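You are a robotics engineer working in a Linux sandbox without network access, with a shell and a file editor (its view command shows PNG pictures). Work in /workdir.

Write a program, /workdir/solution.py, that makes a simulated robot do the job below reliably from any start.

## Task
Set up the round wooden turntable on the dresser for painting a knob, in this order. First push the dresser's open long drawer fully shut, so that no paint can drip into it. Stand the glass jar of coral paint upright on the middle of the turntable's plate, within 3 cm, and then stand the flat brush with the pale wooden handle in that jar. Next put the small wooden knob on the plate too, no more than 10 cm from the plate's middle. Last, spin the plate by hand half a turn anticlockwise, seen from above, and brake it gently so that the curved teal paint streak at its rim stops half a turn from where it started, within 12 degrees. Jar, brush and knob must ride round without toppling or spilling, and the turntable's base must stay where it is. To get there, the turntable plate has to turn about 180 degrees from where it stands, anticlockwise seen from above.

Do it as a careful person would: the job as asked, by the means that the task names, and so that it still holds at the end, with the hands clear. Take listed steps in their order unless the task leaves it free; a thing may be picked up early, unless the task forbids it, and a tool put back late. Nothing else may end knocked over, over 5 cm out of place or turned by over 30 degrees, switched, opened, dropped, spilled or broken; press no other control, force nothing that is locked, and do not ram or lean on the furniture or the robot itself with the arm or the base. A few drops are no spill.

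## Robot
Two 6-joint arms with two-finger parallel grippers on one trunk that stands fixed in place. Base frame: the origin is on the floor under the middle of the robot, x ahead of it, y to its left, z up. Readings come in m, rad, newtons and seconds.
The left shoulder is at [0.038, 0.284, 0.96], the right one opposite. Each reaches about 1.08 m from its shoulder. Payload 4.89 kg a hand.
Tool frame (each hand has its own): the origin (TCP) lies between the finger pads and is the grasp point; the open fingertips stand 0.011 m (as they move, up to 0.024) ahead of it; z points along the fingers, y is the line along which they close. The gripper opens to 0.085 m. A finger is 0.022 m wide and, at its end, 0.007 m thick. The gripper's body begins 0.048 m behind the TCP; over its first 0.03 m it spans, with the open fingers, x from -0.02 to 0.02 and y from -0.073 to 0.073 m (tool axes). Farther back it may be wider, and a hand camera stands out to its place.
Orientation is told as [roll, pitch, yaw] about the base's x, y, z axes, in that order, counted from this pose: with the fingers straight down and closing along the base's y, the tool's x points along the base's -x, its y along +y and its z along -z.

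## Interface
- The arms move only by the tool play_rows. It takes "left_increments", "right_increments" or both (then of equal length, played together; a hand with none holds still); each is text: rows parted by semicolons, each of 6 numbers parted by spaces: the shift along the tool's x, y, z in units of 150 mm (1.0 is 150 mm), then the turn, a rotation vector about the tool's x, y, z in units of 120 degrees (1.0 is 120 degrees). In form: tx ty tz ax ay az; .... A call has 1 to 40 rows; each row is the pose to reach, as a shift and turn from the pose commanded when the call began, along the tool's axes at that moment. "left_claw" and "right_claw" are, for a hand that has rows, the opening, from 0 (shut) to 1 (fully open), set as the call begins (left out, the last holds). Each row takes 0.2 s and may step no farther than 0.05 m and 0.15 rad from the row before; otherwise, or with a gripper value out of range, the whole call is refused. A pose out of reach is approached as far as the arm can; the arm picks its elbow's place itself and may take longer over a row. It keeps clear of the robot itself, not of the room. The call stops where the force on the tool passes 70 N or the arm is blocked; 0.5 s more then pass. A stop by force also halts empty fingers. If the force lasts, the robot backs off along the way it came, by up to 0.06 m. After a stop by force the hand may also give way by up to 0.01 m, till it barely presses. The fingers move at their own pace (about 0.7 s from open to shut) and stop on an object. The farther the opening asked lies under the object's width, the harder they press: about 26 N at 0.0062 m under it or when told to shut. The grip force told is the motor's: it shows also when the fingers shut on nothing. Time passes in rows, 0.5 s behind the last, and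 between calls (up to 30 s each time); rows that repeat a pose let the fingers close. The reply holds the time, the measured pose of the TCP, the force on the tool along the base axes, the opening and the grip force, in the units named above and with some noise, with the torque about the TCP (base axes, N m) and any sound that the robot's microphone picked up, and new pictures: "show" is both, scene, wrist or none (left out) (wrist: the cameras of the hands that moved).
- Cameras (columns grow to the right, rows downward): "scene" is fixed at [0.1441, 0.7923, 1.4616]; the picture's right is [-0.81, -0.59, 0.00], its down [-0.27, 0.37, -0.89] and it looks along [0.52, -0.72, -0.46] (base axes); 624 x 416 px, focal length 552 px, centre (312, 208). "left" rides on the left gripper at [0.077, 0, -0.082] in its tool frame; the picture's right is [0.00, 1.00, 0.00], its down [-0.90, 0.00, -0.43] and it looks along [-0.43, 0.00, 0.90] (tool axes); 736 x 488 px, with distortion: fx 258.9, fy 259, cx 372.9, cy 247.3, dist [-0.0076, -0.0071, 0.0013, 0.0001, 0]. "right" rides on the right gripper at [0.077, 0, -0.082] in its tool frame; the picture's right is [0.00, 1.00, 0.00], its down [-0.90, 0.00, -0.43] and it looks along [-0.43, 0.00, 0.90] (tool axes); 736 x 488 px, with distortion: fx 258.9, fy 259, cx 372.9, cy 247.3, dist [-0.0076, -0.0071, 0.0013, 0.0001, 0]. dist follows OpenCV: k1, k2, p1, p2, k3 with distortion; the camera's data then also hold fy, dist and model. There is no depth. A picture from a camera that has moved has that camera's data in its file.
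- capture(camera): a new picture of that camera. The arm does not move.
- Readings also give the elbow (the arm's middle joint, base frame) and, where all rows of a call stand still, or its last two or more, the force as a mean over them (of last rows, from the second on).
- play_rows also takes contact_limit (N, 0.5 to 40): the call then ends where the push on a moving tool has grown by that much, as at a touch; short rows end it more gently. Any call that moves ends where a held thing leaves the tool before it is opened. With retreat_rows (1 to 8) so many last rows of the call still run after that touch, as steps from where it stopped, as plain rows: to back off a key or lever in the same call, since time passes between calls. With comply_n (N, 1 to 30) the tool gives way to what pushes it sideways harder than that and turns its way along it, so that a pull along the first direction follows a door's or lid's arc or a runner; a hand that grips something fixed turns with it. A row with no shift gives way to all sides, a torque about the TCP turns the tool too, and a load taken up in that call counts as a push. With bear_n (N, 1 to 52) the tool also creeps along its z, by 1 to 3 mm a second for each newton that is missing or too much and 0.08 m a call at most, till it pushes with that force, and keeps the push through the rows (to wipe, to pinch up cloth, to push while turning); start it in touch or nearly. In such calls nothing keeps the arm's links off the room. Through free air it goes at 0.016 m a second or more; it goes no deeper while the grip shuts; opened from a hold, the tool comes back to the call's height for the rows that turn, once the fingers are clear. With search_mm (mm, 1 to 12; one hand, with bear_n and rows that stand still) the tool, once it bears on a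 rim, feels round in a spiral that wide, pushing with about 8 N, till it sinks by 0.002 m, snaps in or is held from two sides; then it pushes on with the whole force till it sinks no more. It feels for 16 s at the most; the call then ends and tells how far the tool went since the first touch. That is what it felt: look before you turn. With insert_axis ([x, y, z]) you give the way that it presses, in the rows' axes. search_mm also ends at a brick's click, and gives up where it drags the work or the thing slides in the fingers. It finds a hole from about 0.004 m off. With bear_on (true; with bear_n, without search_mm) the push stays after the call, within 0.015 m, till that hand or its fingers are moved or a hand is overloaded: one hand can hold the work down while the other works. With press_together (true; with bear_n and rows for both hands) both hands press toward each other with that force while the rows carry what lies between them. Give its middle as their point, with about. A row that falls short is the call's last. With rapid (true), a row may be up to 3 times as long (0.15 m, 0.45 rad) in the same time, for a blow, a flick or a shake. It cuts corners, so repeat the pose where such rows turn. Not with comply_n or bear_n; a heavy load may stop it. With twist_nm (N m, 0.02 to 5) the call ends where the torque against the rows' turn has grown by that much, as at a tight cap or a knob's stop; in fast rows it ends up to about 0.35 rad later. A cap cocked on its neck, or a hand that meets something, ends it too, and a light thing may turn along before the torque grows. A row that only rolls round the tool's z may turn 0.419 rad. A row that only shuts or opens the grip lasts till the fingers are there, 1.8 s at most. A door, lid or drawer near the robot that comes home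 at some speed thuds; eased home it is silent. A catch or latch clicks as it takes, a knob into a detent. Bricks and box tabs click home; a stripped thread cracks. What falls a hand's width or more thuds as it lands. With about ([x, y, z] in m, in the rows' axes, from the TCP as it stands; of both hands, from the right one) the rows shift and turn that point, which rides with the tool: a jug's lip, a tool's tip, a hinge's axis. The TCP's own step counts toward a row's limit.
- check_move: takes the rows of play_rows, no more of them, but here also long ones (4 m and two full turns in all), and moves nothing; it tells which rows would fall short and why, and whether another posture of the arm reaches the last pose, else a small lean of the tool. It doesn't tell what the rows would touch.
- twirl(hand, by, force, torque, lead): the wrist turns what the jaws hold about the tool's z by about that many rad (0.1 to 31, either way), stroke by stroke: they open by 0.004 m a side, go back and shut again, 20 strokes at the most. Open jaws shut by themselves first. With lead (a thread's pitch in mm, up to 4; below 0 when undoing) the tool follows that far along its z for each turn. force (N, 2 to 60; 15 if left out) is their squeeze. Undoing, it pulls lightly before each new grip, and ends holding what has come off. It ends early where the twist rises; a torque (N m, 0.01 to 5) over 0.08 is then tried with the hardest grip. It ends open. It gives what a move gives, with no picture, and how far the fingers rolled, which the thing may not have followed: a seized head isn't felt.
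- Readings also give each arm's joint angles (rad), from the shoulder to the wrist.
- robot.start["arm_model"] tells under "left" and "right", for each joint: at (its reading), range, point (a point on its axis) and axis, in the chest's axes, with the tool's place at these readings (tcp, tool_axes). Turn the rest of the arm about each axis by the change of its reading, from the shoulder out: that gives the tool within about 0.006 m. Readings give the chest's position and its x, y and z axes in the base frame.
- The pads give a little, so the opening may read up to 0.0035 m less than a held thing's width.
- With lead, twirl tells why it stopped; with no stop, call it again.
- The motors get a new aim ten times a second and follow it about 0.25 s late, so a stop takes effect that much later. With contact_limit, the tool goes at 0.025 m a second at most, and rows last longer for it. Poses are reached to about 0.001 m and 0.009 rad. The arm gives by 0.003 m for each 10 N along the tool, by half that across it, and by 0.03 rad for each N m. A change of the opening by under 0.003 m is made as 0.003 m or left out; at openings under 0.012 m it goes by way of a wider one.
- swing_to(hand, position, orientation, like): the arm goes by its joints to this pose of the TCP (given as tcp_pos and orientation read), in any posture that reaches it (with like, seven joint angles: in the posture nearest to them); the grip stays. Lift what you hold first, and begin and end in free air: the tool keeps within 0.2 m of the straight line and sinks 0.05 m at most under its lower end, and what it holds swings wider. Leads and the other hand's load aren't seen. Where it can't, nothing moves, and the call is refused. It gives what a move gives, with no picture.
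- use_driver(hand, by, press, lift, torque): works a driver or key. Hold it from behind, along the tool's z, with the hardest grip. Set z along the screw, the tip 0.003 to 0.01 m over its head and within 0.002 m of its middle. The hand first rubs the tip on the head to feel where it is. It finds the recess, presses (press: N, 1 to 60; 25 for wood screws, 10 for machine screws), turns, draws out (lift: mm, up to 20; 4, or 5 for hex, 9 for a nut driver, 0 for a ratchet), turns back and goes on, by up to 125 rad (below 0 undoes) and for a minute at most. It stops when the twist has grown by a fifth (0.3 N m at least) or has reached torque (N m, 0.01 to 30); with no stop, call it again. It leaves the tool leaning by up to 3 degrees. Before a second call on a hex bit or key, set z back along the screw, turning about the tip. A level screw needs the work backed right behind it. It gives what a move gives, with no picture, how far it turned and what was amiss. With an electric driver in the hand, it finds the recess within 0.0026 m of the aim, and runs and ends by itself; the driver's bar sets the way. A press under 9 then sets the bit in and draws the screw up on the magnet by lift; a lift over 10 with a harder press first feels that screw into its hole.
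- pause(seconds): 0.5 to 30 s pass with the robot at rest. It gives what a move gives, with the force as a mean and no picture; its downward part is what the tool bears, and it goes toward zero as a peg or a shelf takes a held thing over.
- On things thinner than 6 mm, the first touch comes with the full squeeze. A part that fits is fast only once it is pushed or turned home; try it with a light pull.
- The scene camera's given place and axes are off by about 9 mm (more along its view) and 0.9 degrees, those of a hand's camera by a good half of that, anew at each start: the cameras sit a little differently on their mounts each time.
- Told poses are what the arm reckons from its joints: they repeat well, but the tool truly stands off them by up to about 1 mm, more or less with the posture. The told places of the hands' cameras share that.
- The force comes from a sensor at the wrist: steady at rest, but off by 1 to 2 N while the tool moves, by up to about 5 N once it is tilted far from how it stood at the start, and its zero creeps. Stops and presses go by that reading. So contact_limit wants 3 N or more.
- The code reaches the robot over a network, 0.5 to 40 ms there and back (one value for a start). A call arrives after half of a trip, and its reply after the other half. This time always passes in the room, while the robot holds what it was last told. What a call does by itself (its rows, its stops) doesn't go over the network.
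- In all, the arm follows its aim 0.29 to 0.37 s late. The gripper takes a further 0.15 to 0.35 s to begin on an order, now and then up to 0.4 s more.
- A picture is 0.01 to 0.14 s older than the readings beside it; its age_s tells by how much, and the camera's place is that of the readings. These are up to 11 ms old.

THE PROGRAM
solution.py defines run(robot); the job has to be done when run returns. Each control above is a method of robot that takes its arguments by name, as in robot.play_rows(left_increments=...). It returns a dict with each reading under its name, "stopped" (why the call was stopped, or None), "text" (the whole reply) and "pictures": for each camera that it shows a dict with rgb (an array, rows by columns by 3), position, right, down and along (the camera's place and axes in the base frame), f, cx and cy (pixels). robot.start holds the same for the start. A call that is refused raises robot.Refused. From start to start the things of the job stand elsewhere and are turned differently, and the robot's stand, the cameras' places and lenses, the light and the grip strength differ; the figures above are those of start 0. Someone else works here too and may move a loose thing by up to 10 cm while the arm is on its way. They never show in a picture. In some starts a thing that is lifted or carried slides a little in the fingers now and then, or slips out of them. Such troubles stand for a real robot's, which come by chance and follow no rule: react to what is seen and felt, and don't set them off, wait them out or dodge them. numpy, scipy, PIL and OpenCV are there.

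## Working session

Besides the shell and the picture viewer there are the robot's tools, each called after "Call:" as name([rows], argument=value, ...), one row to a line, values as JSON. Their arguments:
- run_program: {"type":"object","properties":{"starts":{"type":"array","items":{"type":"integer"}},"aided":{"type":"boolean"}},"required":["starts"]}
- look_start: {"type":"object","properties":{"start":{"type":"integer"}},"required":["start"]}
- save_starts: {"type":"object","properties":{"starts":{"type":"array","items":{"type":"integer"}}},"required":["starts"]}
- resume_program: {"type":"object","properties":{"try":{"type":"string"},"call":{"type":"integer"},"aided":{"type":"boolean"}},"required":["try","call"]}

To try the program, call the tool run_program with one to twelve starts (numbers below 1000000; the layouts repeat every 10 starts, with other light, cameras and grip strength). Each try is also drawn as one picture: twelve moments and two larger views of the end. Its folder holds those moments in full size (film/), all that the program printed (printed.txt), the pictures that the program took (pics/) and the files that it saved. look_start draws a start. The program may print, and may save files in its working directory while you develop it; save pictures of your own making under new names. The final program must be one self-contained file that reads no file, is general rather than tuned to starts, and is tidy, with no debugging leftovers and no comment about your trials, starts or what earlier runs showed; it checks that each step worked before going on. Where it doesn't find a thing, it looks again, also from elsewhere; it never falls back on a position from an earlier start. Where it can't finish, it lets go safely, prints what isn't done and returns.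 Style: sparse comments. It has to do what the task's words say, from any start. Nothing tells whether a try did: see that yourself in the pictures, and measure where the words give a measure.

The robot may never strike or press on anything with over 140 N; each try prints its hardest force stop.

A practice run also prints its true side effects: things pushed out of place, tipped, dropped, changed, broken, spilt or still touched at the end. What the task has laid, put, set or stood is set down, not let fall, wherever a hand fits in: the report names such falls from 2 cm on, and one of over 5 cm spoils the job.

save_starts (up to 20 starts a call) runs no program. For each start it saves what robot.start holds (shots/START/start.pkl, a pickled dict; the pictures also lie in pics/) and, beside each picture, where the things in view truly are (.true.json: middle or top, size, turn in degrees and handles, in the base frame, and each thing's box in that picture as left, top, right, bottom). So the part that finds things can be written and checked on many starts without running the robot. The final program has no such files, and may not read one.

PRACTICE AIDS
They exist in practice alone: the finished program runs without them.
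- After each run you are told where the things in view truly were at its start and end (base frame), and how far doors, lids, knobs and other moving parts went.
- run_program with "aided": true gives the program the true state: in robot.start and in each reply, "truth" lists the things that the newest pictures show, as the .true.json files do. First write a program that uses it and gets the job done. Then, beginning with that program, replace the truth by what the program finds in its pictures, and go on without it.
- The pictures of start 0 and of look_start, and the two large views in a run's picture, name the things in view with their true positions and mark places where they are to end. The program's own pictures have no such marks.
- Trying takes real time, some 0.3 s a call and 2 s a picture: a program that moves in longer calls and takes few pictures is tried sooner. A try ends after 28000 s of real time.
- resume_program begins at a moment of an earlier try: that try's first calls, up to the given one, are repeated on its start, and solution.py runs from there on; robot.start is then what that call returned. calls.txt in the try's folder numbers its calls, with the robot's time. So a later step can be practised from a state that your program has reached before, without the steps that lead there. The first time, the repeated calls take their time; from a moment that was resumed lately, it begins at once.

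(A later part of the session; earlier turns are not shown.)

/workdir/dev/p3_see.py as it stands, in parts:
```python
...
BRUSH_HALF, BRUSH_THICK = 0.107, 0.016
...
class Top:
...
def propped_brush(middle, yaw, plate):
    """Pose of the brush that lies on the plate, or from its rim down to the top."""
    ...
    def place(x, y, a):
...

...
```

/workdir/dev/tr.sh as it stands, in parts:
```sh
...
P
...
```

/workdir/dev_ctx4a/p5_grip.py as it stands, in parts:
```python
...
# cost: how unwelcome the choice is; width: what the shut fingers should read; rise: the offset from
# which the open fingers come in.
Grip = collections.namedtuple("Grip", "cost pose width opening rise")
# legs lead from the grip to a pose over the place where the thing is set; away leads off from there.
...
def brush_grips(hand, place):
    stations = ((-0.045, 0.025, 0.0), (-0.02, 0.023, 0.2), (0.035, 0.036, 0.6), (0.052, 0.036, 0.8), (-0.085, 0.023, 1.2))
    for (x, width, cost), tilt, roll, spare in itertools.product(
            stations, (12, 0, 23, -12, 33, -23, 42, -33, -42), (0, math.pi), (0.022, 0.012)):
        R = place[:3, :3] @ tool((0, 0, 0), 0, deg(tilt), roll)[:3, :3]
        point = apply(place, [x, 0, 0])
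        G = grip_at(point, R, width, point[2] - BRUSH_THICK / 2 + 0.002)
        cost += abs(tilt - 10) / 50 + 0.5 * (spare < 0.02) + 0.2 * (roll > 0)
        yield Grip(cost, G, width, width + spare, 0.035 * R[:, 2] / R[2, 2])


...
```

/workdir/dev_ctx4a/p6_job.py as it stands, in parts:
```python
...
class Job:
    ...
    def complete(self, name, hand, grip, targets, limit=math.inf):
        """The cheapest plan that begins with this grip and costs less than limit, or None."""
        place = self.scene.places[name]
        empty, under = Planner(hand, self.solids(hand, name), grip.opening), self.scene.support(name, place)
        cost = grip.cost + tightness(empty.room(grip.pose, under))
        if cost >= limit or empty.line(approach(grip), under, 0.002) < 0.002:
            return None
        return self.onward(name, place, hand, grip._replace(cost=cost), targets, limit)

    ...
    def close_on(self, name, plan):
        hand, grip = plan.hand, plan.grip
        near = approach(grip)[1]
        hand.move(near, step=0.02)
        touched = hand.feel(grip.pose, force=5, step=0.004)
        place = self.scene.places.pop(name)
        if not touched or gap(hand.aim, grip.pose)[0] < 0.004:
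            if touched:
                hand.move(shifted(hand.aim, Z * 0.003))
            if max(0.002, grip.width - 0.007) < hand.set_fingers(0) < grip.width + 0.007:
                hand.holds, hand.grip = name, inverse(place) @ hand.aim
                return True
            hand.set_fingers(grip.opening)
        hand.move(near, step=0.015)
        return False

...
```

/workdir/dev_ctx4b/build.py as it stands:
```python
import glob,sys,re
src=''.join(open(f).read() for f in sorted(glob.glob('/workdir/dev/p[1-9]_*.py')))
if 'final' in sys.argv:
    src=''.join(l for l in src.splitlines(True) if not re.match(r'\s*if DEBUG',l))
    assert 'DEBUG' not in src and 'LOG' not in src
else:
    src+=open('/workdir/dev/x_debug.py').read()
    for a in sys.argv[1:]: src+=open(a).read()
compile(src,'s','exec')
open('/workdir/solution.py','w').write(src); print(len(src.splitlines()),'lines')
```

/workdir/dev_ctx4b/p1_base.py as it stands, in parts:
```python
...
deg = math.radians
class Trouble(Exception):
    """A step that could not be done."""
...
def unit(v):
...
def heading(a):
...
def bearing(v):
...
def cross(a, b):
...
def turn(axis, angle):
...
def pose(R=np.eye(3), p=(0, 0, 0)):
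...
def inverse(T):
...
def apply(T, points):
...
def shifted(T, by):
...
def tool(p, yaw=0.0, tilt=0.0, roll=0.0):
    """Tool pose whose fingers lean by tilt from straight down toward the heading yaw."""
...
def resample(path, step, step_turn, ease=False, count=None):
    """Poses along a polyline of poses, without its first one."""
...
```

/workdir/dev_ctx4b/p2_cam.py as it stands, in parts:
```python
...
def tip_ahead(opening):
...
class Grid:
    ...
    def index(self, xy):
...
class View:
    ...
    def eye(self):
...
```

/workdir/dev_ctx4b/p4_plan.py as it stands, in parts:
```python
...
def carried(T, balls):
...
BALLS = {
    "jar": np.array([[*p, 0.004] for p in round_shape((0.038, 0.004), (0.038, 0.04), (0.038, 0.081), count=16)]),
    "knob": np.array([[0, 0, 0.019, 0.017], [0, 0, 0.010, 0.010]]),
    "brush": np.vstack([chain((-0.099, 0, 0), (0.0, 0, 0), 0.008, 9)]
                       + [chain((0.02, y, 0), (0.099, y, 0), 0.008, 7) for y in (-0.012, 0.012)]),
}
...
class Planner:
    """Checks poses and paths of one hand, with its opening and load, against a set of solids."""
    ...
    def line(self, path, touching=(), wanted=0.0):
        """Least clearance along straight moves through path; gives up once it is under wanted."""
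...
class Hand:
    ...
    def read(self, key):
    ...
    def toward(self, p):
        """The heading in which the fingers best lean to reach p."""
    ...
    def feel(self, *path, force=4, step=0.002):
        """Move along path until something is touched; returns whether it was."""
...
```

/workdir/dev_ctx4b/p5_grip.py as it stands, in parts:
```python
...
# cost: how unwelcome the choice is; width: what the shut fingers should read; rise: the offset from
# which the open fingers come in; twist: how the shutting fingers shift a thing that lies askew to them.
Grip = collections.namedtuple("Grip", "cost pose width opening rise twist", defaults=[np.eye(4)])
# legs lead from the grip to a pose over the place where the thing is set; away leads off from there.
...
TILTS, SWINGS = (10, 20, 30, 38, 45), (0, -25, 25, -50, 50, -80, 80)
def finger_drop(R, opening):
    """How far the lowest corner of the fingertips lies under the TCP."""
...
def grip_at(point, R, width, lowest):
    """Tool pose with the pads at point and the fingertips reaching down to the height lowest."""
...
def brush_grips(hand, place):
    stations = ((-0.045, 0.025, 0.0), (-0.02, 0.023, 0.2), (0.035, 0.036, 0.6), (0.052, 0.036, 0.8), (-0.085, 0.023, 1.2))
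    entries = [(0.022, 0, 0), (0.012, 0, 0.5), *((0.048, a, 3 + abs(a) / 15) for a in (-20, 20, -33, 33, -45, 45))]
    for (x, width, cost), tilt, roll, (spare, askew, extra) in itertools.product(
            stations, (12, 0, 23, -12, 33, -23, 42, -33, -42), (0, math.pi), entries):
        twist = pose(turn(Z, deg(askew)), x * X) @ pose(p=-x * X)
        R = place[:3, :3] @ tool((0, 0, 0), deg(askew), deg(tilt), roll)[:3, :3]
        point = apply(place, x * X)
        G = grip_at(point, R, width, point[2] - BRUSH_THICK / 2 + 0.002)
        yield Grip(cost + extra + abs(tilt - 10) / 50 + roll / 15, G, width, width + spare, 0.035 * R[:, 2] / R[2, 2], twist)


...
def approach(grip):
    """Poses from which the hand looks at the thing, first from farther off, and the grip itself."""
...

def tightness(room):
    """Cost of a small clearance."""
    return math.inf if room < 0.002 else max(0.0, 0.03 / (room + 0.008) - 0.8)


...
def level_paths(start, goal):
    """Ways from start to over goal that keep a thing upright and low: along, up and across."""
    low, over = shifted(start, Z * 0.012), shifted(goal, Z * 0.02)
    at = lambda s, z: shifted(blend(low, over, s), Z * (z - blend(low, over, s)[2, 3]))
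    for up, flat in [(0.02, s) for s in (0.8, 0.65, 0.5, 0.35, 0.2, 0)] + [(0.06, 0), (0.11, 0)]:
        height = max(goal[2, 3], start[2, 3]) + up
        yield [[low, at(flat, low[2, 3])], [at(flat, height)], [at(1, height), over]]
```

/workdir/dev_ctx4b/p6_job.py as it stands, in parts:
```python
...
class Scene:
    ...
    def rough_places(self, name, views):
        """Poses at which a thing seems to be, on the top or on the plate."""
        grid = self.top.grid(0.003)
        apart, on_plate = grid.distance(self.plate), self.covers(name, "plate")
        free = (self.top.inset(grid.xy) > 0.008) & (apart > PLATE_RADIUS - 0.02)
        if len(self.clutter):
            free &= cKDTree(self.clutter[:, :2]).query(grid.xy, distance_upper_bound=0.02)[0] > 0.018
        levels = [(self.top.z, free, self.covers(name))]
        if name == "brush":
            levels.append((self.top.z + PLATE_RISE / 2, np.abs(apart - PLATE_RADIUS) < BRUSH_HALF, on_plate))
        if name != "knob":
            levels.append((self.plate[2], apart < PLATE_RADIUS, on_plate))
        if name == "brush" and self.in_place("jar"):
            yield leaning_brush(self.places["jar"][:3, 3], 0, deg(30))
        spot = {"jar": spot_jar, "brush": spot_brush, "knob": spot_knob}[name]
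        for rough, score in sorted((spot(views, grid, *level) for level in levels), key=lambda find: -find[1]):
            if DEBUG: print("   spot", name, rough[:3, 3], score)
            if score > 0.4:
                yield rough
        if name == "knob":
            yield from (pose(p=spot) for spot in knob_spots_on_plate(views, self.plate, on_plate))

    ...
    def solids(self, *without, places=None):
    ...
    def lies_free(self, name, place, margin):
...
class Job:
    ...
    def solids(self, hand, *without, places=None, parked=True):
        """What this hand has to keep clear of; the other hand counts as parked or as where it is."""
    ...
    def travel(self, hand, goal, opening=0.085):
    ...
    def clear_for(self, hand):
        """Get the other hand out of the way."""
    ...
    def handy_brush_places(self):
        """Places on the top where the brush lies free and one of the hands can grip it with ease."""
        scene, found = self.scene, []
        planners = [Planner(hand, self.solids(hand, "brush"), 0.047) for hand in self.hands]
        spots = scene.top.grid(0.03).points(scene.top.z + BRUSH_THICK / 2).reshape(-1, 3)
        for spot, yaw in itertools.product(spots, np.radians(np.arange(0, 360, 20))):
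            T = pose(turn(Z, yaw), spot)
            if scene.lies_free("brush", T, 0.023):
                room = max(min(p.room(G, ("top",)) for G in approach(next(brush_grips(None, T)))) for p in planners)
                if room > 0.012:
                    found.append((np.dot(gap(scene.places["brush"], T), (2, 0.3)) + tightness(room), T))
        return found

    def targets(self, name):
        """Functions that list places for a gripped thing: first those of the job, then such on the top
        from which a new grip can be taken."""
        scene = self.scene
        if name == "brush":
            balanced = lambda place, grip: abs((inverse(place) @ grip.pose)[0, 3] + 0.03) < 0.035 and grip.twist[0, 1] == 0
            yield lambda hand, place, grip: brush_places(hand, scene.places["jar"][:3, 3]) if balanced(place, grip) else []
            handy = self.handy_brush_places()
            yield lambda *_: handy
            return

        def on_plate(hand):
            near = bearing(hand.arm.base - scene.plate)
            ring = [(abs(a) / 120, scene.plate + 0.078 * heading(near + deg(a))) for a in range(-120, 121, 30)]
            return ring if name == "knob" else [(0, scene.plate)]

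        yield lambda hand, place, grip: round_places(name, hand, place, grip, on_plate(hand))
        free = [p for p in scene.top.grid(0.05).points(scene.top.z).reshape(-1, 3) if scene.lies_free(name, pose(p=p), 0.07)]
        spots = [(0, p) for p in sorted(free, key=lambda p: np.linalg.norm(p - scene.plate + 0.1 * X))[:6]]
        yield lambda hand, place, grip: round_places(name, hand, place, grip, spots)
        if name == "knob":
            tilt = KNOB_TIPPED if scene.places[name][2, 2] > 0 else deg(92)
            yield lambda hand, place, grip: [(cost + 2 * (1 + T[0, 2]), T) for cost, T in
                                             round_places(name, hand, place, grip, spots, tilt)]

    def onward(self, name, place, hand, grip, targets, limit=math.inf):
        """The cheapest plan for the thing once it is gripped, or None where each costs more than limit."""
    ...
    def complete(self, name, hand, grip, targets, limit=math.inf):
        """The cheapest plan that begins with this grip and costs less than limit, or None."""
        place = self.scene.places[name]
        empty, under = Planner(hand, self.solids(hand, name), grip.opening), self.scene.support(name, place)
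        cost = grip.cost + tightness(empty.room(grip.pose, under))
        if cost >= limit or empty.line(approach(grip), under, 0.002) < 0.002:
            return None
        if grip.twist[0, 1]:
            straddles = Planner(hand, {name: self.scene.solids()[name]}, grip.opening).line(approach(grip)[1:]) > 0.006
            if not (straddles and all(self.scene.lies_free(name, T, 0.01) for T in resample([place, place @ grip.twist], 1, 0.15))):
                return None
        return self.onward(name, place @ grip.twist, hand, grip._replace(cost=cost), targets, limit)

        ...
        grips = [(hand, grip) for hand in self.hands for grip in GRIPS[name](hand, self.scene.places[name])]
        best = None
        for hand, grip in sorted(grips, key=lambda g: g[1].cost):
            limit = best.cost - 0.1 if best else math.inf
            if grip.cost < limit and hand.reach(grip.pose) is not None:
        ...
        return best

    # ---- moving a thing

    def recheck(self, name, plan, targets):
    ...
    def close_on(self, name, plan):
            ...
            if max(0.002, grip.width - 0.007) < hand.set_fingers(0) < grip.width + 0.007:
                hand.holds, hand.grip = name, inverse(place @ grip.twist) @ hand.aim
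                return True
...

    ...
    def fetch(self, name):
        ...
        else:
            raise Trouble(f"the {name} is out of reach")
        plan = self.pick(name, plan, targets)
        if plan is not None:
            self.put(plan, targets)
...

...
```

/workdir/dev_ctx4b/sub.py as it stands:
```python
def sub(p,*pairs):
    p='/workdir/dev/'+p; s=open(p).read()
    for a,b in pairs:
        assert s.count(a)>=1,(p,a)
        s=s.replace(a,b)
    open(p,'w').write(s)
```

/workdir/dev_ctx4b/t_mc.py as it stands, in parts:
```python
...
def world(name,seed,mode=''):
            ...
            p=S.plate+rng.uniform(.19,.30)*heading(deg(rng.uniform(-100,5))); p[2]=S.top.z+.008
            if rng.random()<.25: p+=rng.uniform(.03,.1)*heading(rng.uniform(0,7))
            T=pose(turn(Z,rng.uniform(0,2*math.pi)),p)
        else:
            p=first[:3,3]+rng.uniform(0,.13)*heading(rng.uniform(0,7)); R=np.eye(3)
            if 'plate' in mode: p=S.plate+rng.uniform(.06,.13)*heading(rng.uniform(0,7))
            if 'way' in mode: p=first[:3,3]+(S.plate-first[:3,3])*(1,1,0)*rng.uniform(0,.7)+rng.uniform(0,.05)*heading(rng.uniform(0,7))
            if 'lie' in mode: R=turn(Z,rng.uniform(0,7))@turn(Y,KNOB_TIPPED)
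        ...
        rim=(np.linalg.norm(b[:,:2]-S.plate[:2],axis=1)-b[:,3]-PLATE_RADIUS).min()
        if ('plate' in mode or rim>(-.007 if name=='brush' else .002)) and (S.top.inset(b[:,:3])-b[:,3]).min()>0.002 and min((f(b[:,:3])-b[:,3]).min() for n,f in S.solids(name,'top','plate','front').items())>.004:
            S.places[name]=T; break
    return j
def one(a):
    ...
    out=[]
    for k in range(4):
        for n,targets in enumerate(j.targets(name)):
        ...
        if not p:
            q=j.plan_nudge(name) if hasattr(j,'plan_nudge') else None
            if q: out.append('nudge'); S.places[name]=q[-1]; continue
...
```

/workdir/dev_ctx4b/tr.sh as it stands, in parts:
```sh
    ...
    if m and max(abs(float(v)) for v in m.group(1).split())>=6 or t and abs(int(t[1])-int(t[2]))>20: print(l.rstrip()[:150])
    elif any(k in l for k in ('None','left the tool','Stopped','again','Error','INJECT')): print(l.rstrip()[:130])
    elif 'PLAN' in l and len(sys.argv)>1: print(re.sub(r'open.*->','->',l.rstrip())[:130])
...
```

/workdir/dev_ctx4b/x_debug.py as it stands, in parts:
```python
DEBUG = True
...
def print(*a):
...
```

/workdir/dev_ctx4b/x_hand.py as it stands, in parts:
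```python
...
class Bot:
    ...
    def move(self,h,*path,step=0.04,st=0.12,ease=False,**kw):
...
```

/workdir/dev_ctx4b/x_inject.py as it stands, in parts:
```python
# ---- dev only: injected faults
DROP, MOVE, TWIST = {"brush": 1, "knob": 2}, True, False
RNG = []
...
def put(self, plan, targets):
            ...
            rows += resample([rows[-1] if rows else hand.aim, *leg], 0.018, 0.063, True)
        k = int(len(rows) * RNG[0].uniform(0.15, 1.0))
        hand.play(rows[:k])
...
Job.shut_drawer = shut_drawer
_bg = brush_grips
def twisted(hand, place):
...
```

```bash
cd /workdir/dev; python3 - <<'E'
from sub import sub
sub('p5_grip.py',
('''# which the open fingers come in; twist: how the shutting fingers shift a thing that lies askew to them.
Grip = collections.namedtuple("Grip", "cost pose width opening rise twist", defaults=[np.eye(4)])''',
'''# which the open fingers come in.
Grip = collections.namedtuple("Grip", "cost pose width opening rise")'''),
('''    entries = [(0.022, 0, 0), (0.012, 0, 0.5), *((0.048, a, 3 + abs(a) / 15) for a in (-20, 20, -33, 33, -45, 45))]
    for (x, width, cost), tilt, roll, (spare, askew, extra) in itertools.product(
            stations, (12, 0, 23, -12, 33, -23, 42, -33, -42), (0, math.pi), entries):
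        twist = pose(turn(Z, deg(askew)), x * X) @ pose(p=-x * X)
        R = place[:3, :3] @ tool((0, 0, 0), deg(askew), deg(tilt), roll)[:3, :3]
        point = apply(place, x * X)
        G = grip_at(point, R, width, point[2] - BRUSH_THICK / 2 + 0.002)
        yield Grip(cost + extra + abs(tilt - 10) / 50 + roll / 15, G, width, width + spare, 0.035 * R[:, 2] / R[2, 2], twist)
''','''    for (x, width, cost), tilt, roll, spare in itertools.product(
            stations, (12, 0, 23, -12, 33, -23, 42, -33, -42), (0, math.pi), (0.022, 0.012)):
        R, point = place[:3, :3] @ tool((0, 0, 0), 0, deg(tilt), roll)[:3, :3], apply(place, x * X)
        G = grip_at(point, R, width, point[2] - BRUSH_THICK / 2 + 0.002)
        cost += abs(tilt - 10) / 50 + 0.5 * (spare < 0.02) + roll / 15
        yield Grip(cost, G, width, width + spare, 0.035 * R[:, 2] / R[2, 2])
'''),
('''    for up, flat in [(0.02, s) for s in (0.8, 0.65, 0.5, 0.35, 0.2, 0)] + [(0.06, 0), (0.11, 0)]:
''','''    for up, flat in [*((0.02, s) for s in np.linspace(0.84, 0, 15)), (0.06, 0), (0.11, 0)]:
'''))
open('p5_grip.py','a').write('''

def brush_pushes(place):
    """Level pushes on the lying brush: the point of contact, its way and the poses the brush slides through."""
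    contacts = [((-BRUSH_HALF, 0, 0), X), ((BRUSH_HALF, 0, 0), -X)]
    contacts += [((x, side * half, 0), -side * Y) for x, half in ((-0.09, 0.011), (-0.02, 0.012), (0.05, 0.018), (0.09, 0.02))
                 for side in (1, -1)]
    for (contact, inward), slant in itertools.product(contacts, (0, -0.5, 0.5)):
        step, slide = 0.01 * heading(bearing(place[:3, :3] @ inward) + slant), [place]
        for count in range(1, 9):
            lever = slide[-1][:3, :3] @ contact
            angle = cross(lever, step)[2] / (lever @ lever + BRUSH_HALF ** 2 / 3)
            slide.append(pose(turn(Z, angle) @ slide[-1][:3, :3], slide[-1][:3, 3] + step - cross(Z * angle, lever)))
            if count in (3, 5, 8):
                yield apply(place, contact), count * step, slide[1:]
''')
sub('p6_job.py',
(''' < 0.035 and grip.twist[0, 1] == 0
''',''' < 0.035
'''),
('''        if grip.twist[0, 1]:
            straddles = Planner(hand, {name: self.scene.solids()[name]}, grip.opening).line(approach(grip)[1:]) > 0.006
            if not (straddles and all(self.scene.lies_free(name, T, 0.01) for T in resample([place, place @ grip.twist], 1, 0.15))):
                return None
        return self.onward(name, place @ grip.twist, hand''','''        return self.onward(name, place, hand'''),
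('inverse(place @ grip.twist) @ hand.aim','inverse(place) @ hand.aim'),
('''    # ---- moving a thing
''','''    def plan_nudge(self):
        """A hand and its path for pushing the brush to where it can be gripped, or None."""
        scene, options = self.scene, []
        planners = [Planner(hand, self.solids(hand, "brush"), 0.047) for hand in self.hands]
        for contact, way, slide in brush_pushes(scene.places["brush"]):
            if all(scene.lies_free("brush", T, 0.01) for T in slide):
                grips = list(brush_grips(None, slide[-1]))[::4]
                room = max(p.room(grip.pose, ("top",)) for p in planners for grip in grips)
                options.append((tightness(room - 0.004) + 6 * np.linalg.norm(way) + 2 * (not scene.lies_free("brush", slide[-1], 0.016)), contact, way, slide[-1]))
        for cost, contact, way, end in sorted(options, key=lambda o: o[0]):
            for tilt, swing, hand in itertools.product((10, 25, 40), (*SWINGS, -110, 110), self.hands):
                R = tool(contact, hand.toward(contact) + deg(swing), deg(tilt))[:3, :3]
                tip = lambda p: pose(R, [*(p - tip_ahead(0) * R[:, 2])[:2], scene.top.z + 0.003 + finger_drop(R, 0)])
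                first, last = tip(contact - 0.028 * unit(way)), tip(contact + way - 0.011 * unit(way))
                path = [shifted(first, Z * 0.06), first, last, tip(contact + way - 0.02 * unit(way)) @ pose(p=-0.06 * Z)]
                if (cost < math.inf and Planner(hand, self.solids(hand), 0).line(path[:2], ("top",), 0.004) >= 0.004
                        and Planner(hand, self.solids(hand, "brush"), 0).line(path[1:], ("top",), 0.004) >= 0.004):
                    return hand, path, end
        return None

    # ---- moving a thing

    def nudge_brush(self):
        plan = self.plan_nudge()
        if plan is None:
            raise Trouble("the brush is out of reach")
        hand, (over, first, last, away), _ = plan
        if DEBUG: print("  NUDGE", hand.name, first[:3, 3], last[:3, 3], _[:3, 3], math.degrees(bearing(_[:3, 0])))
        self.clear_for(hand)
        self.travel(hand, over, 0)
        del self.scene.places["brush"]
        if hand.feel(first, force=5, step=0.004):
            away = over
        else:
            hand.feel(last, force=6, step=0.004)
        hand.move(away, step=0.015)
'''),
('''        else:
            raise Trouble(f"the {name} is out of reach")
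        plan = self.pick''','''        else:
            if name == "brush":
                return self.nudge_brush()
            raise Trouble(f"the {name} is out of reach")
        plan = self.pick'''))
sub('t_mc.py',
('''            if rng.random()<.25: p+=rng.uniform(.03,.1)*heading(rng.uniform(0,7))
            T=pose(turn(Z,rng.uniform(0,2*math.pi)),p)
''','''            if rng.random()<.25: p+=rng.uniform(.03,.1)*heading(rng.uniform(0,7))
            if 'rim' in mode: p=S.plate+rng.uniform(.14,.2)*heading(deg(rng.uniform(-110,5))); p[2]=S.top.z+.008
            T=pose(turn(Z,rng.uniform(0,2*math.pi)),p)
            if 'plate' in mode: T=propped_brush(S.plate+rng.uniform(.06,.2)*heading(deg(rng.uniform(-110,20))),rng.uniform(0,7),S.plate)
            if 'plate' in mode and T[2,3]<S.top.z+.02: continue
'''),
("rim>(-.007 if name=='brush' else .002)","rim>(-.03 if 'rim' in mode else -.007 if name=='brush' else .002)"),
("j.plan_nudge(name) if hasattr(j,'plan_nudge') else None","j.plan_nudge() if name=='brush' else None"),("for k in range(4)","for k in range(5)"))
E
export OMP_NUM_THREADS=1; time python3 t_mc.py brush "[12,13,25,45,55,62,96,105,112,115,124,145,175,183,193,208]" all; time python3 t_mc.py brush "range(10,70)" rim
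```

```text
12 tx 0.76 rel [0.18 0.02] yaw 82 gap 0.022: nudge nudge nudge aside 1.9 direct 0.3 22s
13 tx 0.76 rel [ 0.28 -0.05] yaw 94 gap 0.106: NONE 6s
25 tx 0.76 rel [ 0.18 -0.13] yaw -75 gap 0.004: nudge aside 3.0 direct 0.4 14s
45 tx 0.76 rel [ 0.18 -0.18] yaw -67 gap 0.009: nudge direct 0.8 6s
55 tx 0.76 rel [ 0.23 -0.06] yaw -88 gap 0.075: nudge aside 2.6 direct 0.3 12s
62 tx 0.76 rel [ 0.24 -0.09] yaw 103 gap 0.046: nudge direct 0.6 5s
96 tx 0.66 rel [ 0.32 -0.11] yaw 83 gap 0.156: NONE 6s
105 tx 0.76 rel [0.2  0.04] yaw 74 gap 0.021: nudge aside 2.2 direct 0.3 10s
112 tx 0.76 rel [ 0.28 -0.05] yaw -74 gap 0.101: nudge nudge aside 1.4 direct 0.6 19s
115 tx 0.76 rel [ 0.21 -0.16] yaw -64 gap 0.027: nudge direct 0.8 6s
124 tx 0.71 rel [ 0.26 -0.08] yaw -90 gap 0.107: nudge nudge aside 2.9 direct 0.3 33s
145 tx 0.76 rel [ 0.25 -0.14] yaw -82 gap 0.085: nudge aside 2.8 direct 0.4 13s
175 tx 0.76 rel [ 0.2  -0.15] yaw 113 gap 0.009: nudge aside 2.8 direct 0.4 12s
183 tx 0.76 rel [ 0.26 -0.1 ] yaw 130 gap 0.027: nudge nudge NONE 18s
193 tx 0.76 rel [ 0.24 -0.08] yaw -89 gap 0.083: nudge aside 3.0 direct 0.3 14s
208 tx 0.66 rel [ 0.3 -0. ] yaw -94 gap 0.129: nudge aside 1.8 direct 0.3 12s
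brush all 16 direct 0 none 3
11 tx 0.71 rel [-0.01 -0.14] yaw -25 gap -0.027: nudge aside 4.4 direct 0.9 20s
12 tx 0.76 rel [ 0.13 -0.08] yaw 41 gap -0.010: NONE 8s
15 tx 0.76 rel [ 0.1 -0.1] yaw 52 gap -0.028: NONE 8s
17 tx 0.66 rel [ 0.1 -0.1] yaw -140 gap -0.028: NONE 10s
18 tx 0.66 rel [ 0.13 -0.06] yaw -117 gap -0.028: nudge aside 2.4 direct 0.5 16s
25 tx 0.76 rel [0.15 0.01] yaw -76 gap -0.013: nudge aside 3.7 direct 0.3 10s
28 tx 0.66 rel [ 0.   -0.16] yaw -172 gap -0.005: nudge aside 2.2 direct 0.3 15s
32 tx 0.76 rel [ 0.05 -0.16] yaw -164 gap -0.002: nudge direct 0.4 6s
41 tx 0.71 rel [ 0.1  -0.13] yaw -143 gap -0.008: nudge aside 2.7 direct 0.3 15s
43 tx 0.76 rel [ 0.11 -0.1 ] yaw 29 gap -0.020: NONE 8s
45 tx 0.76 rel [ 0.13 -0.07] yaw -107 gap -0.014: nudge aside 4.5 direct 0.4 14s
47 tx 0.66 rel [ 0.1 -0.1] yaw 40 gap -0.024: NONE 11s
54 tx 0.71 rel [ 0.14 -0.09] yaw 46 gap 0.003: nudge aside 1.7 direct 0.4 14s
brush rim 60 direct 15 none 5
real	1m50.808s
user	3m28.760s
sys	0m1.044s

real	3m14.283s
user	6m14.369s
sys	0m3.179s
```

```bash
cd /workdir/dev; cat > t10.py <<'E'
from t_mc import *
def draw(j,extra=()):
    S=j.scene; im=np.full((420,420,3),255,np.uint8); k=600
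    px=lambda p:(int(210-(p[1]-S.plate[1]+.15)*k),int(320-(p[0]-S.plate[0])*k))
    c=apply(S.top.frame,[(0,-S.top.width/2,0),(S.top.depth,-S.top.width/2,0),(S.top.depth,S.top.width/2,0),(0,S.top.width/2,0)])
    cv2.polylines(im,[np.array([px(p) for p in c])],True,(0,160,200),2)
    cv2.circle(im,px(S.plate),int(.15*k),(0,0,0),1); cv2.circle(im,px(S.plate),int(.11*k),(160,160,160),1)
    for b in S.clutter: cv2.circle(im,px(b),int(b[3]*k),(200,200,200),-1)
    for n,T in S.places.items():
        for i,b in enumerate(carried(T,BALLS[n])): cv2.circle(im,px(b),int(b[3]*k),(0,0,200),-1)
    for T in extra:
        for b in carried(T,BALLS['brush']): cv2.circle(im,px(b),int(b[3]*k),(0,160,0),1)
    return im
if __name__=='__main__':
  ims=[]
  for seed,mode in ((12,'rim'),(15,'rim'),(43,'rim'),(47,'rim'),(96,''),(183,''),(13,''),(12,'')):
    j=world('brush',seed,mode); S=j.scene
    P=[p for p in brush_pushes(S.places['brush']) if all(S.lies_free('brush',T,.01) for T in p[2])]
    q=j.plan_nudge()
    print(seed,len(P),S.lies_free('brush',S.places['brush'],.01),q is not None); ims.append(draw(j,[q[-1]] if q else []))
  cv2.imwrite('/tmp/o.png',np.vstack([np.hstack(ims[:4]),np.hstack(ims[4:])]))
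E
OMP_NUM_THREADS=1 python3 t10.py
```

```text
12 67 True False
15 54 True False
43 57 True False
47 57 True False
96 40 True False
183 73 True True
13 75 True False
12 83 True True
```

View /tmp/o.png

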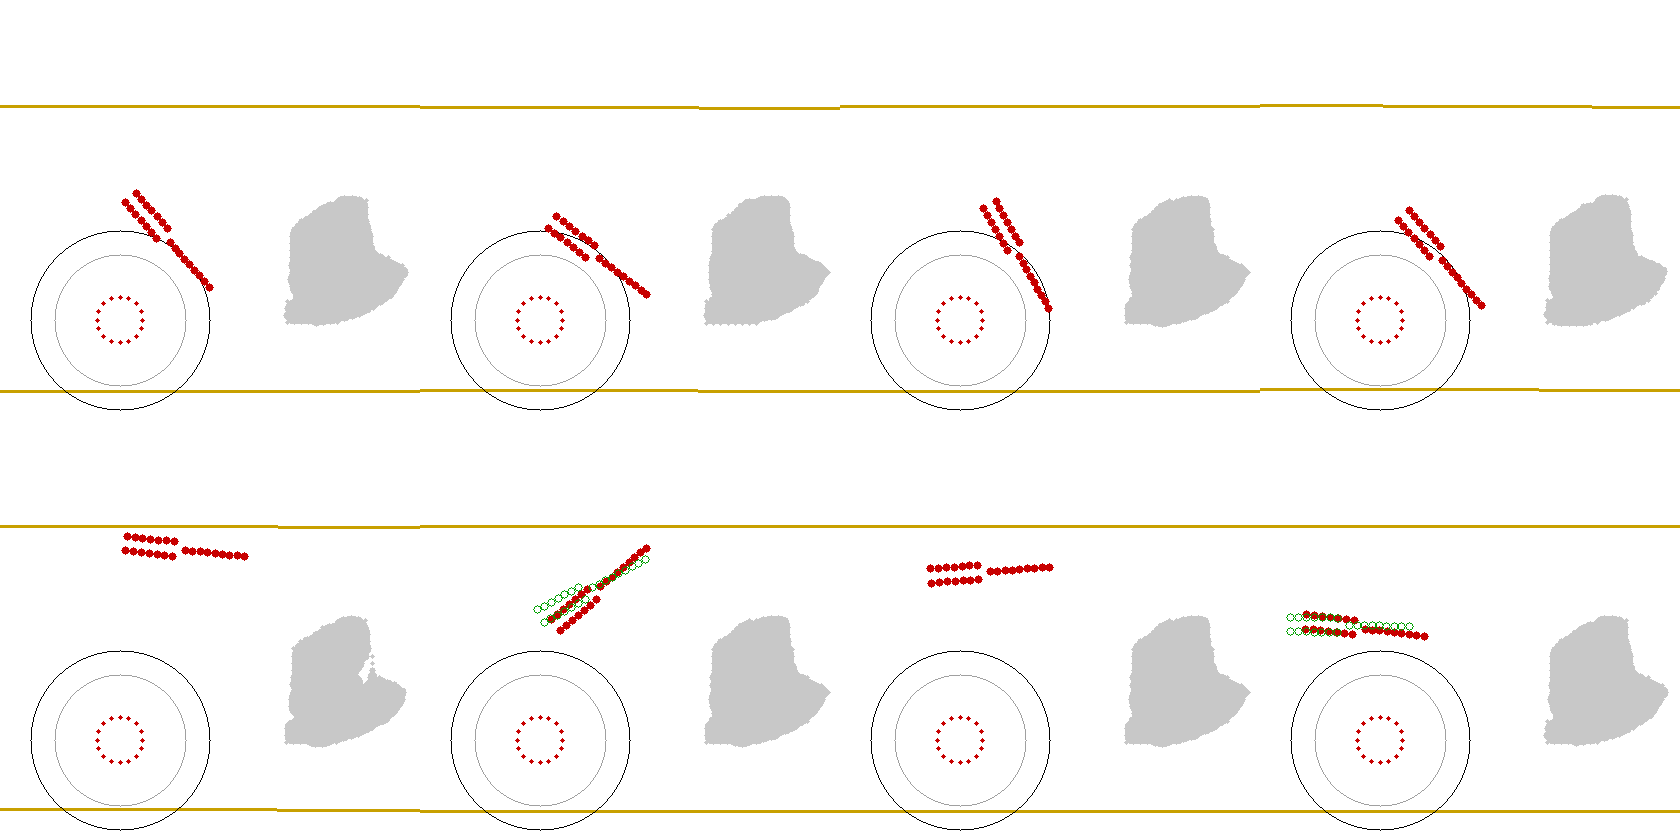

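```bash
cd /workdir/dev; python3 - <<'E'
from sub import sub
s=open('p6_job.py').read()
a=s.index('    def plan_nudge'); b=s.index('    # ---- moving a thing')
s=s[:a]+'''    def plan_nudge(self):
        """A hand and its path for pushing the brush to where it is easier to grip, or None."""
        scene, options = self.scene, []
        planners = [Planner(hand, self.solids(hand, "brush"), 0.047) for hand in self.hands]
        for contact, way, slide in brush_pushes(scene.places["brush"]):
            if all(scene.lies_free("brush", T, 0.01) for T in slide):
                room = grip_room(planners, list(brush_grips(None, slide[-1]))[::4])
                options.append((0.05 * np.linalg.norm(way) - min(room, 0.02), contact, way, slide[-1]))
        fingers = [(hand, Planner(hand, self.solids(hand), 0), Planner(hand, self.solids(hand, "brush"), 0)) for hand in self.hands]
        for (_, contact, way, end), tilt, swing, (hand, coming, pushing) in itertools.product(
                sorted(options, key=lambda o: o[0]), (10, 25, 40), (*SWINGS, -110, 110), fingers):
            R = tool(contact, hand.toward(contact) + deg(swing), deg(tilt))[:3, :3]
            first = pose(R, [*(contact - 0.022 * unit(way) - tip_ahead(0) * R[:, 2])[:2], scene.top.z + 0.003 + finger_drop(R, 0)])
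            last = shifted(first, way + 0.01 * unit(way))
            path = [first @ pose(p=-0.06 * Z), first, last, shifted(last @ pose(p=-0.06 * Z), -0.01 * unit(way))]
            if coming.line(path[1::-1], ("top",), 0.003) >= 0.003 and pushing.line(path[1:], ("top",), 0.003) >= 0.003:
                return hand, path, end
        return None

'''+s[b:]
open('p6_job.py','w').write(s)
sub('p6_job.py',('''                room = max(min(p.room(G, ("top",)) for G in approach(next(brush_grips(None, T)))) for p in planners)
''','''                room = grip_room(planners, [next(brush_grips(None, T))])
'''))
sub('p5_grip.py',('''def tightness(room):''','''def grip_room(planners, grips):
    """The most clearance that one of these grips leaves on its way in to a thing on the top."""
    return max(min(p.room(G, ("top",)) for G in approach(grip)) for p in planners for grip in grips)


def tightness(room):'''))
E
export OMP_NUM_THREADS=1; time python3 t_mc.py brush "[12,13,25,45,55,62,96,105,112,115,124,145,175,183,193,208]" all; time python3 t_mc.py brush "[11,12,15,17,18,25,28,32,41,43,45,47,54]" rim
```

```text
12 tx 0.76 rel [0.18 0.02] yaw 82 gap 0.022: nudge aside 2.2 direct 0.3 15s
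13 tx 0.76 rel [ 0.28 -0.05] yaw 94 gap 0.106: nudge direct 0.9 7s
25 tx 0.76 rel [ 0.18 -0.13] yaw -75 gap 0.004: nudge aside 2.6 direct 0.3 15s
45 tx 0.76 rel [ 0.18 -0.18] yaw -67 gap 0.009: nudge direct 0.8 8s
55 tx 0.76 rel [ 0.23 -0.06] yaw -88 gap 0.075: nudge aside 2.6 direct 0.3 14s
62 tx 0.76 rel [ 0.24 -0.09] yaw 103 gap 0.046: nudge direct 0.6 7s
96 tx 0.66 rel [ 0.32 -0.11] yaw 83 gap 0.156: nudge direct 1.3 6s
105 tx 0.76 rel [0.2  0.04] yaw 74 gap 0.021: nudge aside 2.2 direct 0.3 11s
112 tx 0.76 rel [ 0.28 -0.05] yaw -74 gap 0.101: nudge aside 2.6 direct 0.6 11s
115 tx 0.76 rel [ 0.21 -0.16] yaw -64 gap 0.027: nudge direct 0.8 8s
124 tx 0.71 rel [ 0.26 -0.08] yaw -90 gap 0.107: nudge nudge aside 2.9 direct 0.3 35s
145 tx 0.76 rel [ 0.25 -0.14] yaw -82 gap 0.085: nudge aside 2.8 direct 0.4 14s
175 tx 0.76 rel [ 0.2  -0.15] yaw 113 gap 0.009: nudge aside 2.6 direct 0.4 13s
183 tx 0.76 rel [ 0.26 -0.1 ] yaw 130 gap 0.027: nudge aside 3.0 direct 0.3 11s
193 tx 0.76 rel [ 0.24 -0.08] yaw -89 gap 0.083: nudge aside 3.0 direct 0.3 14s
208 tx 0.66 rel [ 0.3 -0. ] yaw -94 gap 0.129: nudge direct 1.6 8s
brush all 16 direct 0 none 0
11 tx 0.71 rel [-0.01 -0.14] yaw -25 gap -0.027: nudge aside 3.3 direct 0.9 16s
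12 tx 0.76 rel [ 0.13 -0.08] yaw 41 gap -0.010: nudge aside 3.9 direct 0.8 13s
15 tx 0.76 rel [ 0.1 -0.1] yaw 52 gap -0.028: nudge direct 1.6 8s
17 tx 0.66 rel [ 0.1 -0.1] yaw -140 gap -0.028: nudge aside 3.8 direct 0.3 16s
18 tx 0.66 rel [ 0.13 -0.06] yaw -117 gap -0.028: nudge aside 2.4 direct 0.5 16s
25 tx 0.76 rel [0.15 0.01] yaw -76 gap -0.013: nudge aside 3.7 direct 0.3 11s
28 tx 0.66 rel [ 0.   -0.16] yaw -172 gap -0.005: nudge aside 2.2 direct 0.5 15s
32 tx 0.76 rel [ 0.05 -0.16] yaw -164 gap -0.002: nudge direct 1.0 9s
41 tx 0.71 rel [ 0.1  -0.13] yaw -143 gap -0.008: nudge aside 2.2 direct 0.5 14s
43 tx 0.76 rel [ 0.11 -0.1 ] yaw 29 gap -0.020: nudge nudge nudge nudge nudge LOOP 45s
45 tx 0.76 rel [ 0.13 -0.07] yaw -107 gap -0.014: nudge aside 4.4 direct 0.3 13s
47 tx 0.66 rel [ 0.1 -0.1] yaw 40 gap -0.024: nudge aside 2.4 direct 0.5 17s
54 tx 0.71 rel [ 0.14 -0.09] yaw 46 gap 0.003: nudge direct 1.8 11s
brush rim 13 direct 0 none 1
real	1m40.094s
user	3m12.506s
sys	0m1.055s

real	1m47.547s
user	3m23.120s
sys	0m0.828s
```

```bash
cd /workdir/dev; export OMP_NUM_THREADS=1; python3 t_mc.py brush "range(10,50)" plate; python3 - <<'E'
s=open('x_inject.py').read()
s=s[:s.index('_bg = brush_grips')]+'''_targets = Job.targets
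def targets(self, name):
    global NUDGE
    if name == "brush" and NUDGE:
        NUDGE -= 1
        return []
    return _targets(self, name)
Job.targets = targets
'''
s=s.replace('DROP, MOVE, TWIST = {"brush": 1, "knob": 2}, True, False','DROP, MOVE, NUDGE = {"brush": 1, "knob": 1, "jar": 1}, False, 1').replace('RNG[0].uniform(0.15, 1.0)','RNG[0].uniform(*{"jar": (0.1, 0.45), "brush": (0.1, 0.6), "knob": (0.5, 1)}[name])')
open('x_inject.py','w').write(s)
E
sed -i "s/'INJECT'/'INJECT','NUDGE'/" tr.sh; python3 build.py x_inject.py
```

```text
brush plate 40 direct 34 none 0
1930 lines
```

Call:
run_program(starts=[1,5,7,8,9,0], aided=true)

```text
start 1: the program ran to its end; ended at 447 s after 228 calls; force stops 0; side effects: none; picture: runs/013_start1/film.png
truly, at the start (base frame, m): middle dresser drawer middle [0.688, -0.05, 0.544], slid to 0.1 (shut 0.0, open 0.3); mixing jar middle [0.947, 0.307, 0.948], turned 175.0 degrees; turntable top [0.71, -0.05, 0.941], turned -90.0 degrees; flat brush middle [0.902, -0.049, 0.913], turned -71.0 degrees; wooden knob middle [0.887, 0.108, 0.92], turned -32.0 degrees; turntable plate middle [0.71, -0.05, 0.933], turned to -0.0 degrees (shut 0.0, open 360.0)
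truly, at the end (base frame, m): middle dresser drawer middle [0.788, -0.05, 0.544], slid to -0.0 (shut 0.0, open 0.3); mixing jar middle [0.71, -0.049, 0.984], turned -36.0 degrees; turntable top [0.71, -0.05, 0.941], turned 90.0 degrees; flat brush middle [0.677, -0.034, 1.034], turned -26.0 degrees; wooden knob middle [0.771, -0.099, 0.956], turned 164.0 degrees; turntable plate middle [0.71, -0.05, 0.933], turned to 180.1 degrees (shut 0.0, open 360.0)
truly, parts that move: middle dresser drawer slides from 0 (shut) to 300 (open) mm: 100 at the start, -0 to 100 on the way, -0 at the end; turntable plate turns from 0 (shut) to 360 (open) degrees: -0 at the start, -0 to 180.1 on the way, 180.1 at the end; left top drawer pull turns from 0 (shut) to 100 (open) degrees: 0 at the start, 0 to 0 on the way, 0 at the end; right top drawer pull turns from 0 (shut) to 100 (open) degrees: 0 at the start, 0 to 0 on the way, 0 at the end; left top dresser drawer slides from 0 (shut) to 300 (open) mm: 0 at the start, 0 to 0 on the way, 0 at the end; right top dresser drawer slides from 0 (shut) to 300 (open) mm: 0 at the start, 0 to 0 on the way, 0 at the end; right middle drawer pull turns from 0 (shut) to 100 (open) degrees: 0 at the start, 0 to 0.1 on the way, 0 at the end; left middle drawer pull turns from 0 (shut) to 100 (open) degrees: 0 at the start, 0 to 0 on the way, 0 at the end
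Trying again: injected.
Trying again: the brush slipped out of the fingers.
Trying again: the knob slipped out of the fingers.

start 5: the program ran to its end; ended at 339 s after 185 calls; force stops 0; side effects: none; picture: runs/013_start5/film.png
truly, at the start (base frame, m): middle dresser drawer middle [0.738, 0.0, 0.544], slid to 0.1 (shut 0.0, open 0.3); mixing jar middle [1.046, 0.356, 0.948], turned 51.0 degrees; turntable top [0.76, 0.0, 0.941], turned -90.0 degrees; flat brush middle [0.998, -0.147, 0.913], turned 163.0 degrees; wooden knob middle [0.764, 0.272, 0.92], turned 82.0 degrees; turntable plate middle [0.76, 0.0, 0.933], turned to -0.0 degrees (shut 0.0, open 360.0)
truly, at the end (base frame, m): middle dresser drawer middle [0.838, 0.0, 0.544], slid to -0.0 (shut 0.0, open 0.3); mixing jar middle [0.759, 0.001, 0.984], turned -163.0 degrees; turntable top [0.76, 0.0, 0.941], turned 89.0 degrees; flat brush middle [0.723, -0.001, 1.034], turned 2.0 degrees; wooden knob middle [0.827, -0.04, 0.956], turned -90.0 degrees; turntable plate middle [0.76, 0.0, 0.933], turned to 179.3 degrees (shut 0.0, open 360.0)
truly, parts that move: middle dresser drawer slides from 0 (shut) to 300 (open) mm: 100 at the start, -0 to 100 on the way, -0 at the end; turntable plate turns from 0 (shut) to 360 (open) degrees: -0 at the start, -0.7 to 179.3 on the way, 179.3 at the end; left top drawer pull turns from 0 (shut) to 100 (open) degrees: 0 at the start, 0 to 0 on the way, 0 at the end; right top drawer pull turns from 0 (shut) to 100 (open) degrees: 0 at the start, 0 to 0 on the way, 0 at the end; left top dresser drawer slides from 0 (shut) to 300 (open) mm: 0 at the start, 0 to 0 on the way, 0 at the end; right top dresser drawer slides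 from 0 (shut) to 300 (open) mm: 0 at the start, 0 to 0 on the way, 0 at the end; left middle drawer pull turns from 0 (shut) to 100 (open) degrees: 0 at the start, 0 to 0 on the way, 0 at the end; right middle drawer pull turns from 0 (shut) to 100 (open) degrees: 0 at the start, 0 to 0 on the way, 0 at the end
Trying again: injected.
Trying again: the brush slipped out of the fingers.
Trying again: the knob slipped out of the fingers.

start 7: the program ran to its end; ended at 396 s after 215 calls; force stops 0; side effects: none; picture: runs/013_start7/film.png
truly, at the start (base frame, m): middle dresser drawer middle [0.638, 0.0, 0.544], slid to 0.1 (shut 0.0, open 0.3); mixing jar middle [0.973, 0.345, 0.948], turned 10.0 degrees; turntable top [0.66, 0.0, 0.941], turned -90.0 degrees; flat brush middle [0.825, -0.138, 0.913], turned 94.0 degrees; wooden knob middle [0.895, 0.436, 0.92], turned -37.0 degrees; turntable plate middle [0.66, 0.0, 0.933], turned to -0.0 degrees (shut 0.0, open 360.0)
truly, at the end (base frame, m): middle dresser drawer middle [0.738, 0.0, 0.544], slid to -0.0 (shut 0.0, open 0.3); mixing jar middle [0.661, 0.0, 0.984], turned 144.0 degrees; turntable top [0.66, 0.0, 0.941], turned 89.0 degrees; flat brush middle [0.625, -0.006, 1.034], turned 9.0 degrees; wooden knob middle [0.725, -0.048, 0.956], turned 173.0 degrees; turntable plate middle [0.66, 0.0, 0.933], turned to 178.9 degrees (shut 0.0, open 360.0)
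truly, parts that move: middle dresser drawer slides from 0 (shut) to 300 (open) mm: 100 at the start, -0 to 100 on the way, -0 at the end; turntable plate turns from 0 (shut) to 360 (open) degrees: -0 at the start, -0.2 to 179 on the way, 178.9 at the end; right top drawer pull turns from 0 (shut) to 100 (open) degrees: 0 at the start, 0 to 0 on the way, 0 at the end; left top drawer pull turns from 0 (shut) to 100 (open) degrees: 0 at the start, 0 to 0 on the way, 0 at the end; right top dresser drawer slides from 0 (shut) to 300 (open) mm: 0 at the start, 0 to 0 on the way, 0 at the end; left top dresser drawer slides from 0 (shut) to 300 (open) mm: 0 at the start, 0 to 0 on the way, 0 at the end; right middle drawer pull turns from 0 (shut) to 100 (open) degrees: 0 at the start, 0 to 0 on the way, 0 at the end; left middle drawer pull turns from 0 (shut) to 100 (open) degrees: 0 at the start, 0 to 0 on the way, 0 at the end
Trying again: injected.
Trying again: the brush slipped out of the fingers.
Trying again: the knob slipped out of the fingers.

start 8: the program ran to its end; ended at 287 s after 161 calls; force stops 0; side effects: none; picture: runs/013_start8/film.png
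truly, at the start (base frame, m): middle dresser drawer middle [0.638, 0.0, 0.544], slid to 0.1 (shut 0.0, open 0.3); mixing jar middle [0.705, 0.398, 0.948], turned 122.0 degrees; turntable top [0.66, 0.0, 0.941], turned -90.0 degrees; flat brush middle [0.721, -0.185, 0.913], turned 174.0 degrees; wooden knob middle [0.61, 0.43, 0.92], turned 19.0 degrees; turntable plate middle [0.66, 0.0, 0.933], turned to -0.0 degrees (shut 0.0, open 360.0)
truly, at the end (base frame, m): middle dresser drawer middle [0.738, 0.0, 0.544], slid to -0.0 (shut 0.0, open 0.3); mixing jar middle [0.66, 0.0, 0.984], turned -90.0 degrees; turntable top [0.66, 0.0, 0.941], turned 90.0 degrees; flat brush middle [0.626, -0.014, 1.034], turned 21.0 degrees; wooden knob middle [0.729, -0.056, 0.956], turned 160.0 degrees; turntable plate middle [0.66, 0.0, 0.933], turned to 179.6 degrees (shut 0.0, open 360.0)
truly, parts that move: middle dresser drawer slides from 0 (shut) to 300 (open) mm: 100 at the start, -0 to 100 on the way, -0 at the end; turntable plate turns from 0 (shut) to 360 (open) degrees: -0 at the start, -6 to 179.6 on the way, 179.6 at the end; left top drawer pull turns from 0 (shut) to 100 (open) degrees: 0 at the start, 0 to 0 on the way, 0 at the end; right top drawer pull turns from 0 (shut) to 100 (open) degrees: 0 at the start, 0 to 0 on the way, 0 at the end; left top dresser drawer slides from 0 (shut) to 300 (open) mm: 0 at the start, 0 to 0 on the way, 0 at the end; right top dresser drawer slides from 0 (shut) to 300 (open) mm: 0 at the start, 0 to 0 on the way, 0 at the end; right middle drawer pull turns from 0 (shut) to 100 (open) degrees: 0 at the start, 0 to 0 on the way, 0 at the end; left middle drawer pull turns from 0 (shut) to 100 (open) degrees: 0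 at the start, 0 to 0 on the way, 0 at the end
Trying again: injected.
Trying again: the brush slipped out of the fingers.
Trying again: the knob slipped out of the fingers.

start 9: the program ran to its end; ended at 396 s after 206 calls; force stops 0; side effects: none; picture: runs/013_start9/film.png
truly, at the start (base frame, m): middle dresser drawer middle [0.688, 0.0, 0.544], slid to 0.1 (shut 0.0, open 0.3); mixing jar middle [0.805, 0.236, 0.948], turned -132.0 degrees; turntable top [0.71, 0.0, 0.941], turned -90.0 degrees; flat brush middle [0.768, -0.227, 0.913], turned -9.0 degrees; wooden knob middle [0.643, 0.463, 0.92], turned 59.0 degrees; turntable plate middle [0.71, 0.0, 0.933], turned to -0.0 degrees (shut 0.0, open 360.0)
truly, at the end (base frame, m): middle dresser drawer middle [0.788, 0.0, 0.544], slid to -0.0 (shut 0.0, open 0.3); mixing jar middle [0.709, -0.001, 0.984], turned 23.0 degrees; turntable top [0.71, 0.0, 0.941], turned 92.0 degrees; flat brush middle [0.682, -0.024, 1.035], turned 39.0 degrees; wooden knob middle [0.786, -0.004, 0.956], turned 143.0 degrees; turntable plate middle [0.71, 0.0, 0.933], turned to 181.9 degrees (shut 0.0, open 360.0)
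truly, parts that move: middle dresser drawer slides from 0 (shut) to 300 (open) mm: 100 at the start, 0 to 100 on the way, -0 at the end; turntable plate turns from 0 (shut) to 360 (open) degrees: -0 at the start, -30.8 to 182.2 on the way, 181.9 at the end; right top drawer pull turns from 0 (shut) to 100 (open) degrees: 0 at the start, 0 to 0 on the way, 0 at the end; left top drawer pull turns from 0 (shut) to 100 (open) degrees: 0 at the start, 0 to 0 on the way, 0 at the end; right top dresser drawer slides from 0 (shut) to 300 (open) mm: 0 at the start, 0 to 0 on the way, 0 at the end; left top dresser drawer slides from 0 (shut) to 300 (open) mm: 0 at the start, 0 to 0 on the way, 0 at the end; right middle drawer pull turns from 0 (shut) to 100 (open) degrees: 0 at the start, 0 to 0 on the way, 0 at the end; right bottom drawer pull turns from 0 (shut) to 100 (open) degrees: 0 at the start, 0 to 0 on the way, 0 at the end
Trying again: the jar slipped out of the fingers.
Trying again: the brush slipped out of the fingers.
Trying again: the knob slipped out of the fingers.

start 0: the program ran to its end; ended at 255 s after 133 calls; force stops 0; side effects: none; picture: runs/013_start0/film.png
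truly, at the start (base frame, m): middle dresser drawer middle [0.688, 0.0, 0.544], slid to 0.1 (shut 0.0, open 0.3); mixing jar middle [1.026, 0.295, 0.948], turned 147.0 degrees; turntable top [0.71, 0.0, 0.941], turned -90.0 degrees; flat brush middle [0.97, -0.151, 0.913], turned -37.0 degrees; wooden knob middle [0.769, 0.457, 0.92], turned -159.0 degrees; turntable plate middle [0.71, 0.0, 0.933], turned to -0.0 degrees (shut 0.0, open 360.0)
truly, at the end (base frame, m): middle dresser drawer middle [0.788, 0.0, 0.544], slid to -0.0 (shut 0.0, open 0.3); mixing jar middle [0.711, 0.0, 0.984], turned 120.0 degrees; turntable top [0.71, 0.0, 0.941], turned -89.0 degrees; flat brush middle [0.907, -0.091, 0.913], turned -85.0 degrees; wooden knob middle [0.769, 0.457, 0.92], turned -159.0 degrees; turntable plate middle [0.71, 0.0, 0.933], turned to 0.9 degrees (shut 0.0, open 360.0)
truly, parts that move: middle dresser drawer slides from 0 (shut) to 300 (open) mm: 100 at the start, -0 to 100 on the way, -0 at the end; turntable plate turns from 0 (shut) to 360 (open) degrees: -0 at the start, -0 to 0.9 on the way, 0.9 at the end; left top drawer pull turns from 0 (shut) to 100 (open) degrees: 0 at the start, 0 to 0 on the way, 0 at the end; right top drawer pull turns from 0 (shut) to 100 (open) degrees: 0 at the start, 0 to 0 on the way, 0 at the end; left top dresser drawer slides from 0 (shut) to 300 (open) mm: 0 at the start, 0 to 0 on the way, 0 at the end; right top dresser drawer slides from 0 (shut) to 300 (open) mm: 0 at the start, 0 to 0 on the way, 0 at the end; right middle drawer pull turns from 0 (shut) to 100 (open) degrees: 0 at the start, 0 to 0 on the way, 0 at the end
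Trying again: injected.
Trying again: the brush slipped out of the fingers.
Stopped: the brush can't be got to its place. Not done: stand the brush in the jar; put the knob on the plate; spin the plate half a turn; see that jar, brush and knob still stand.
```

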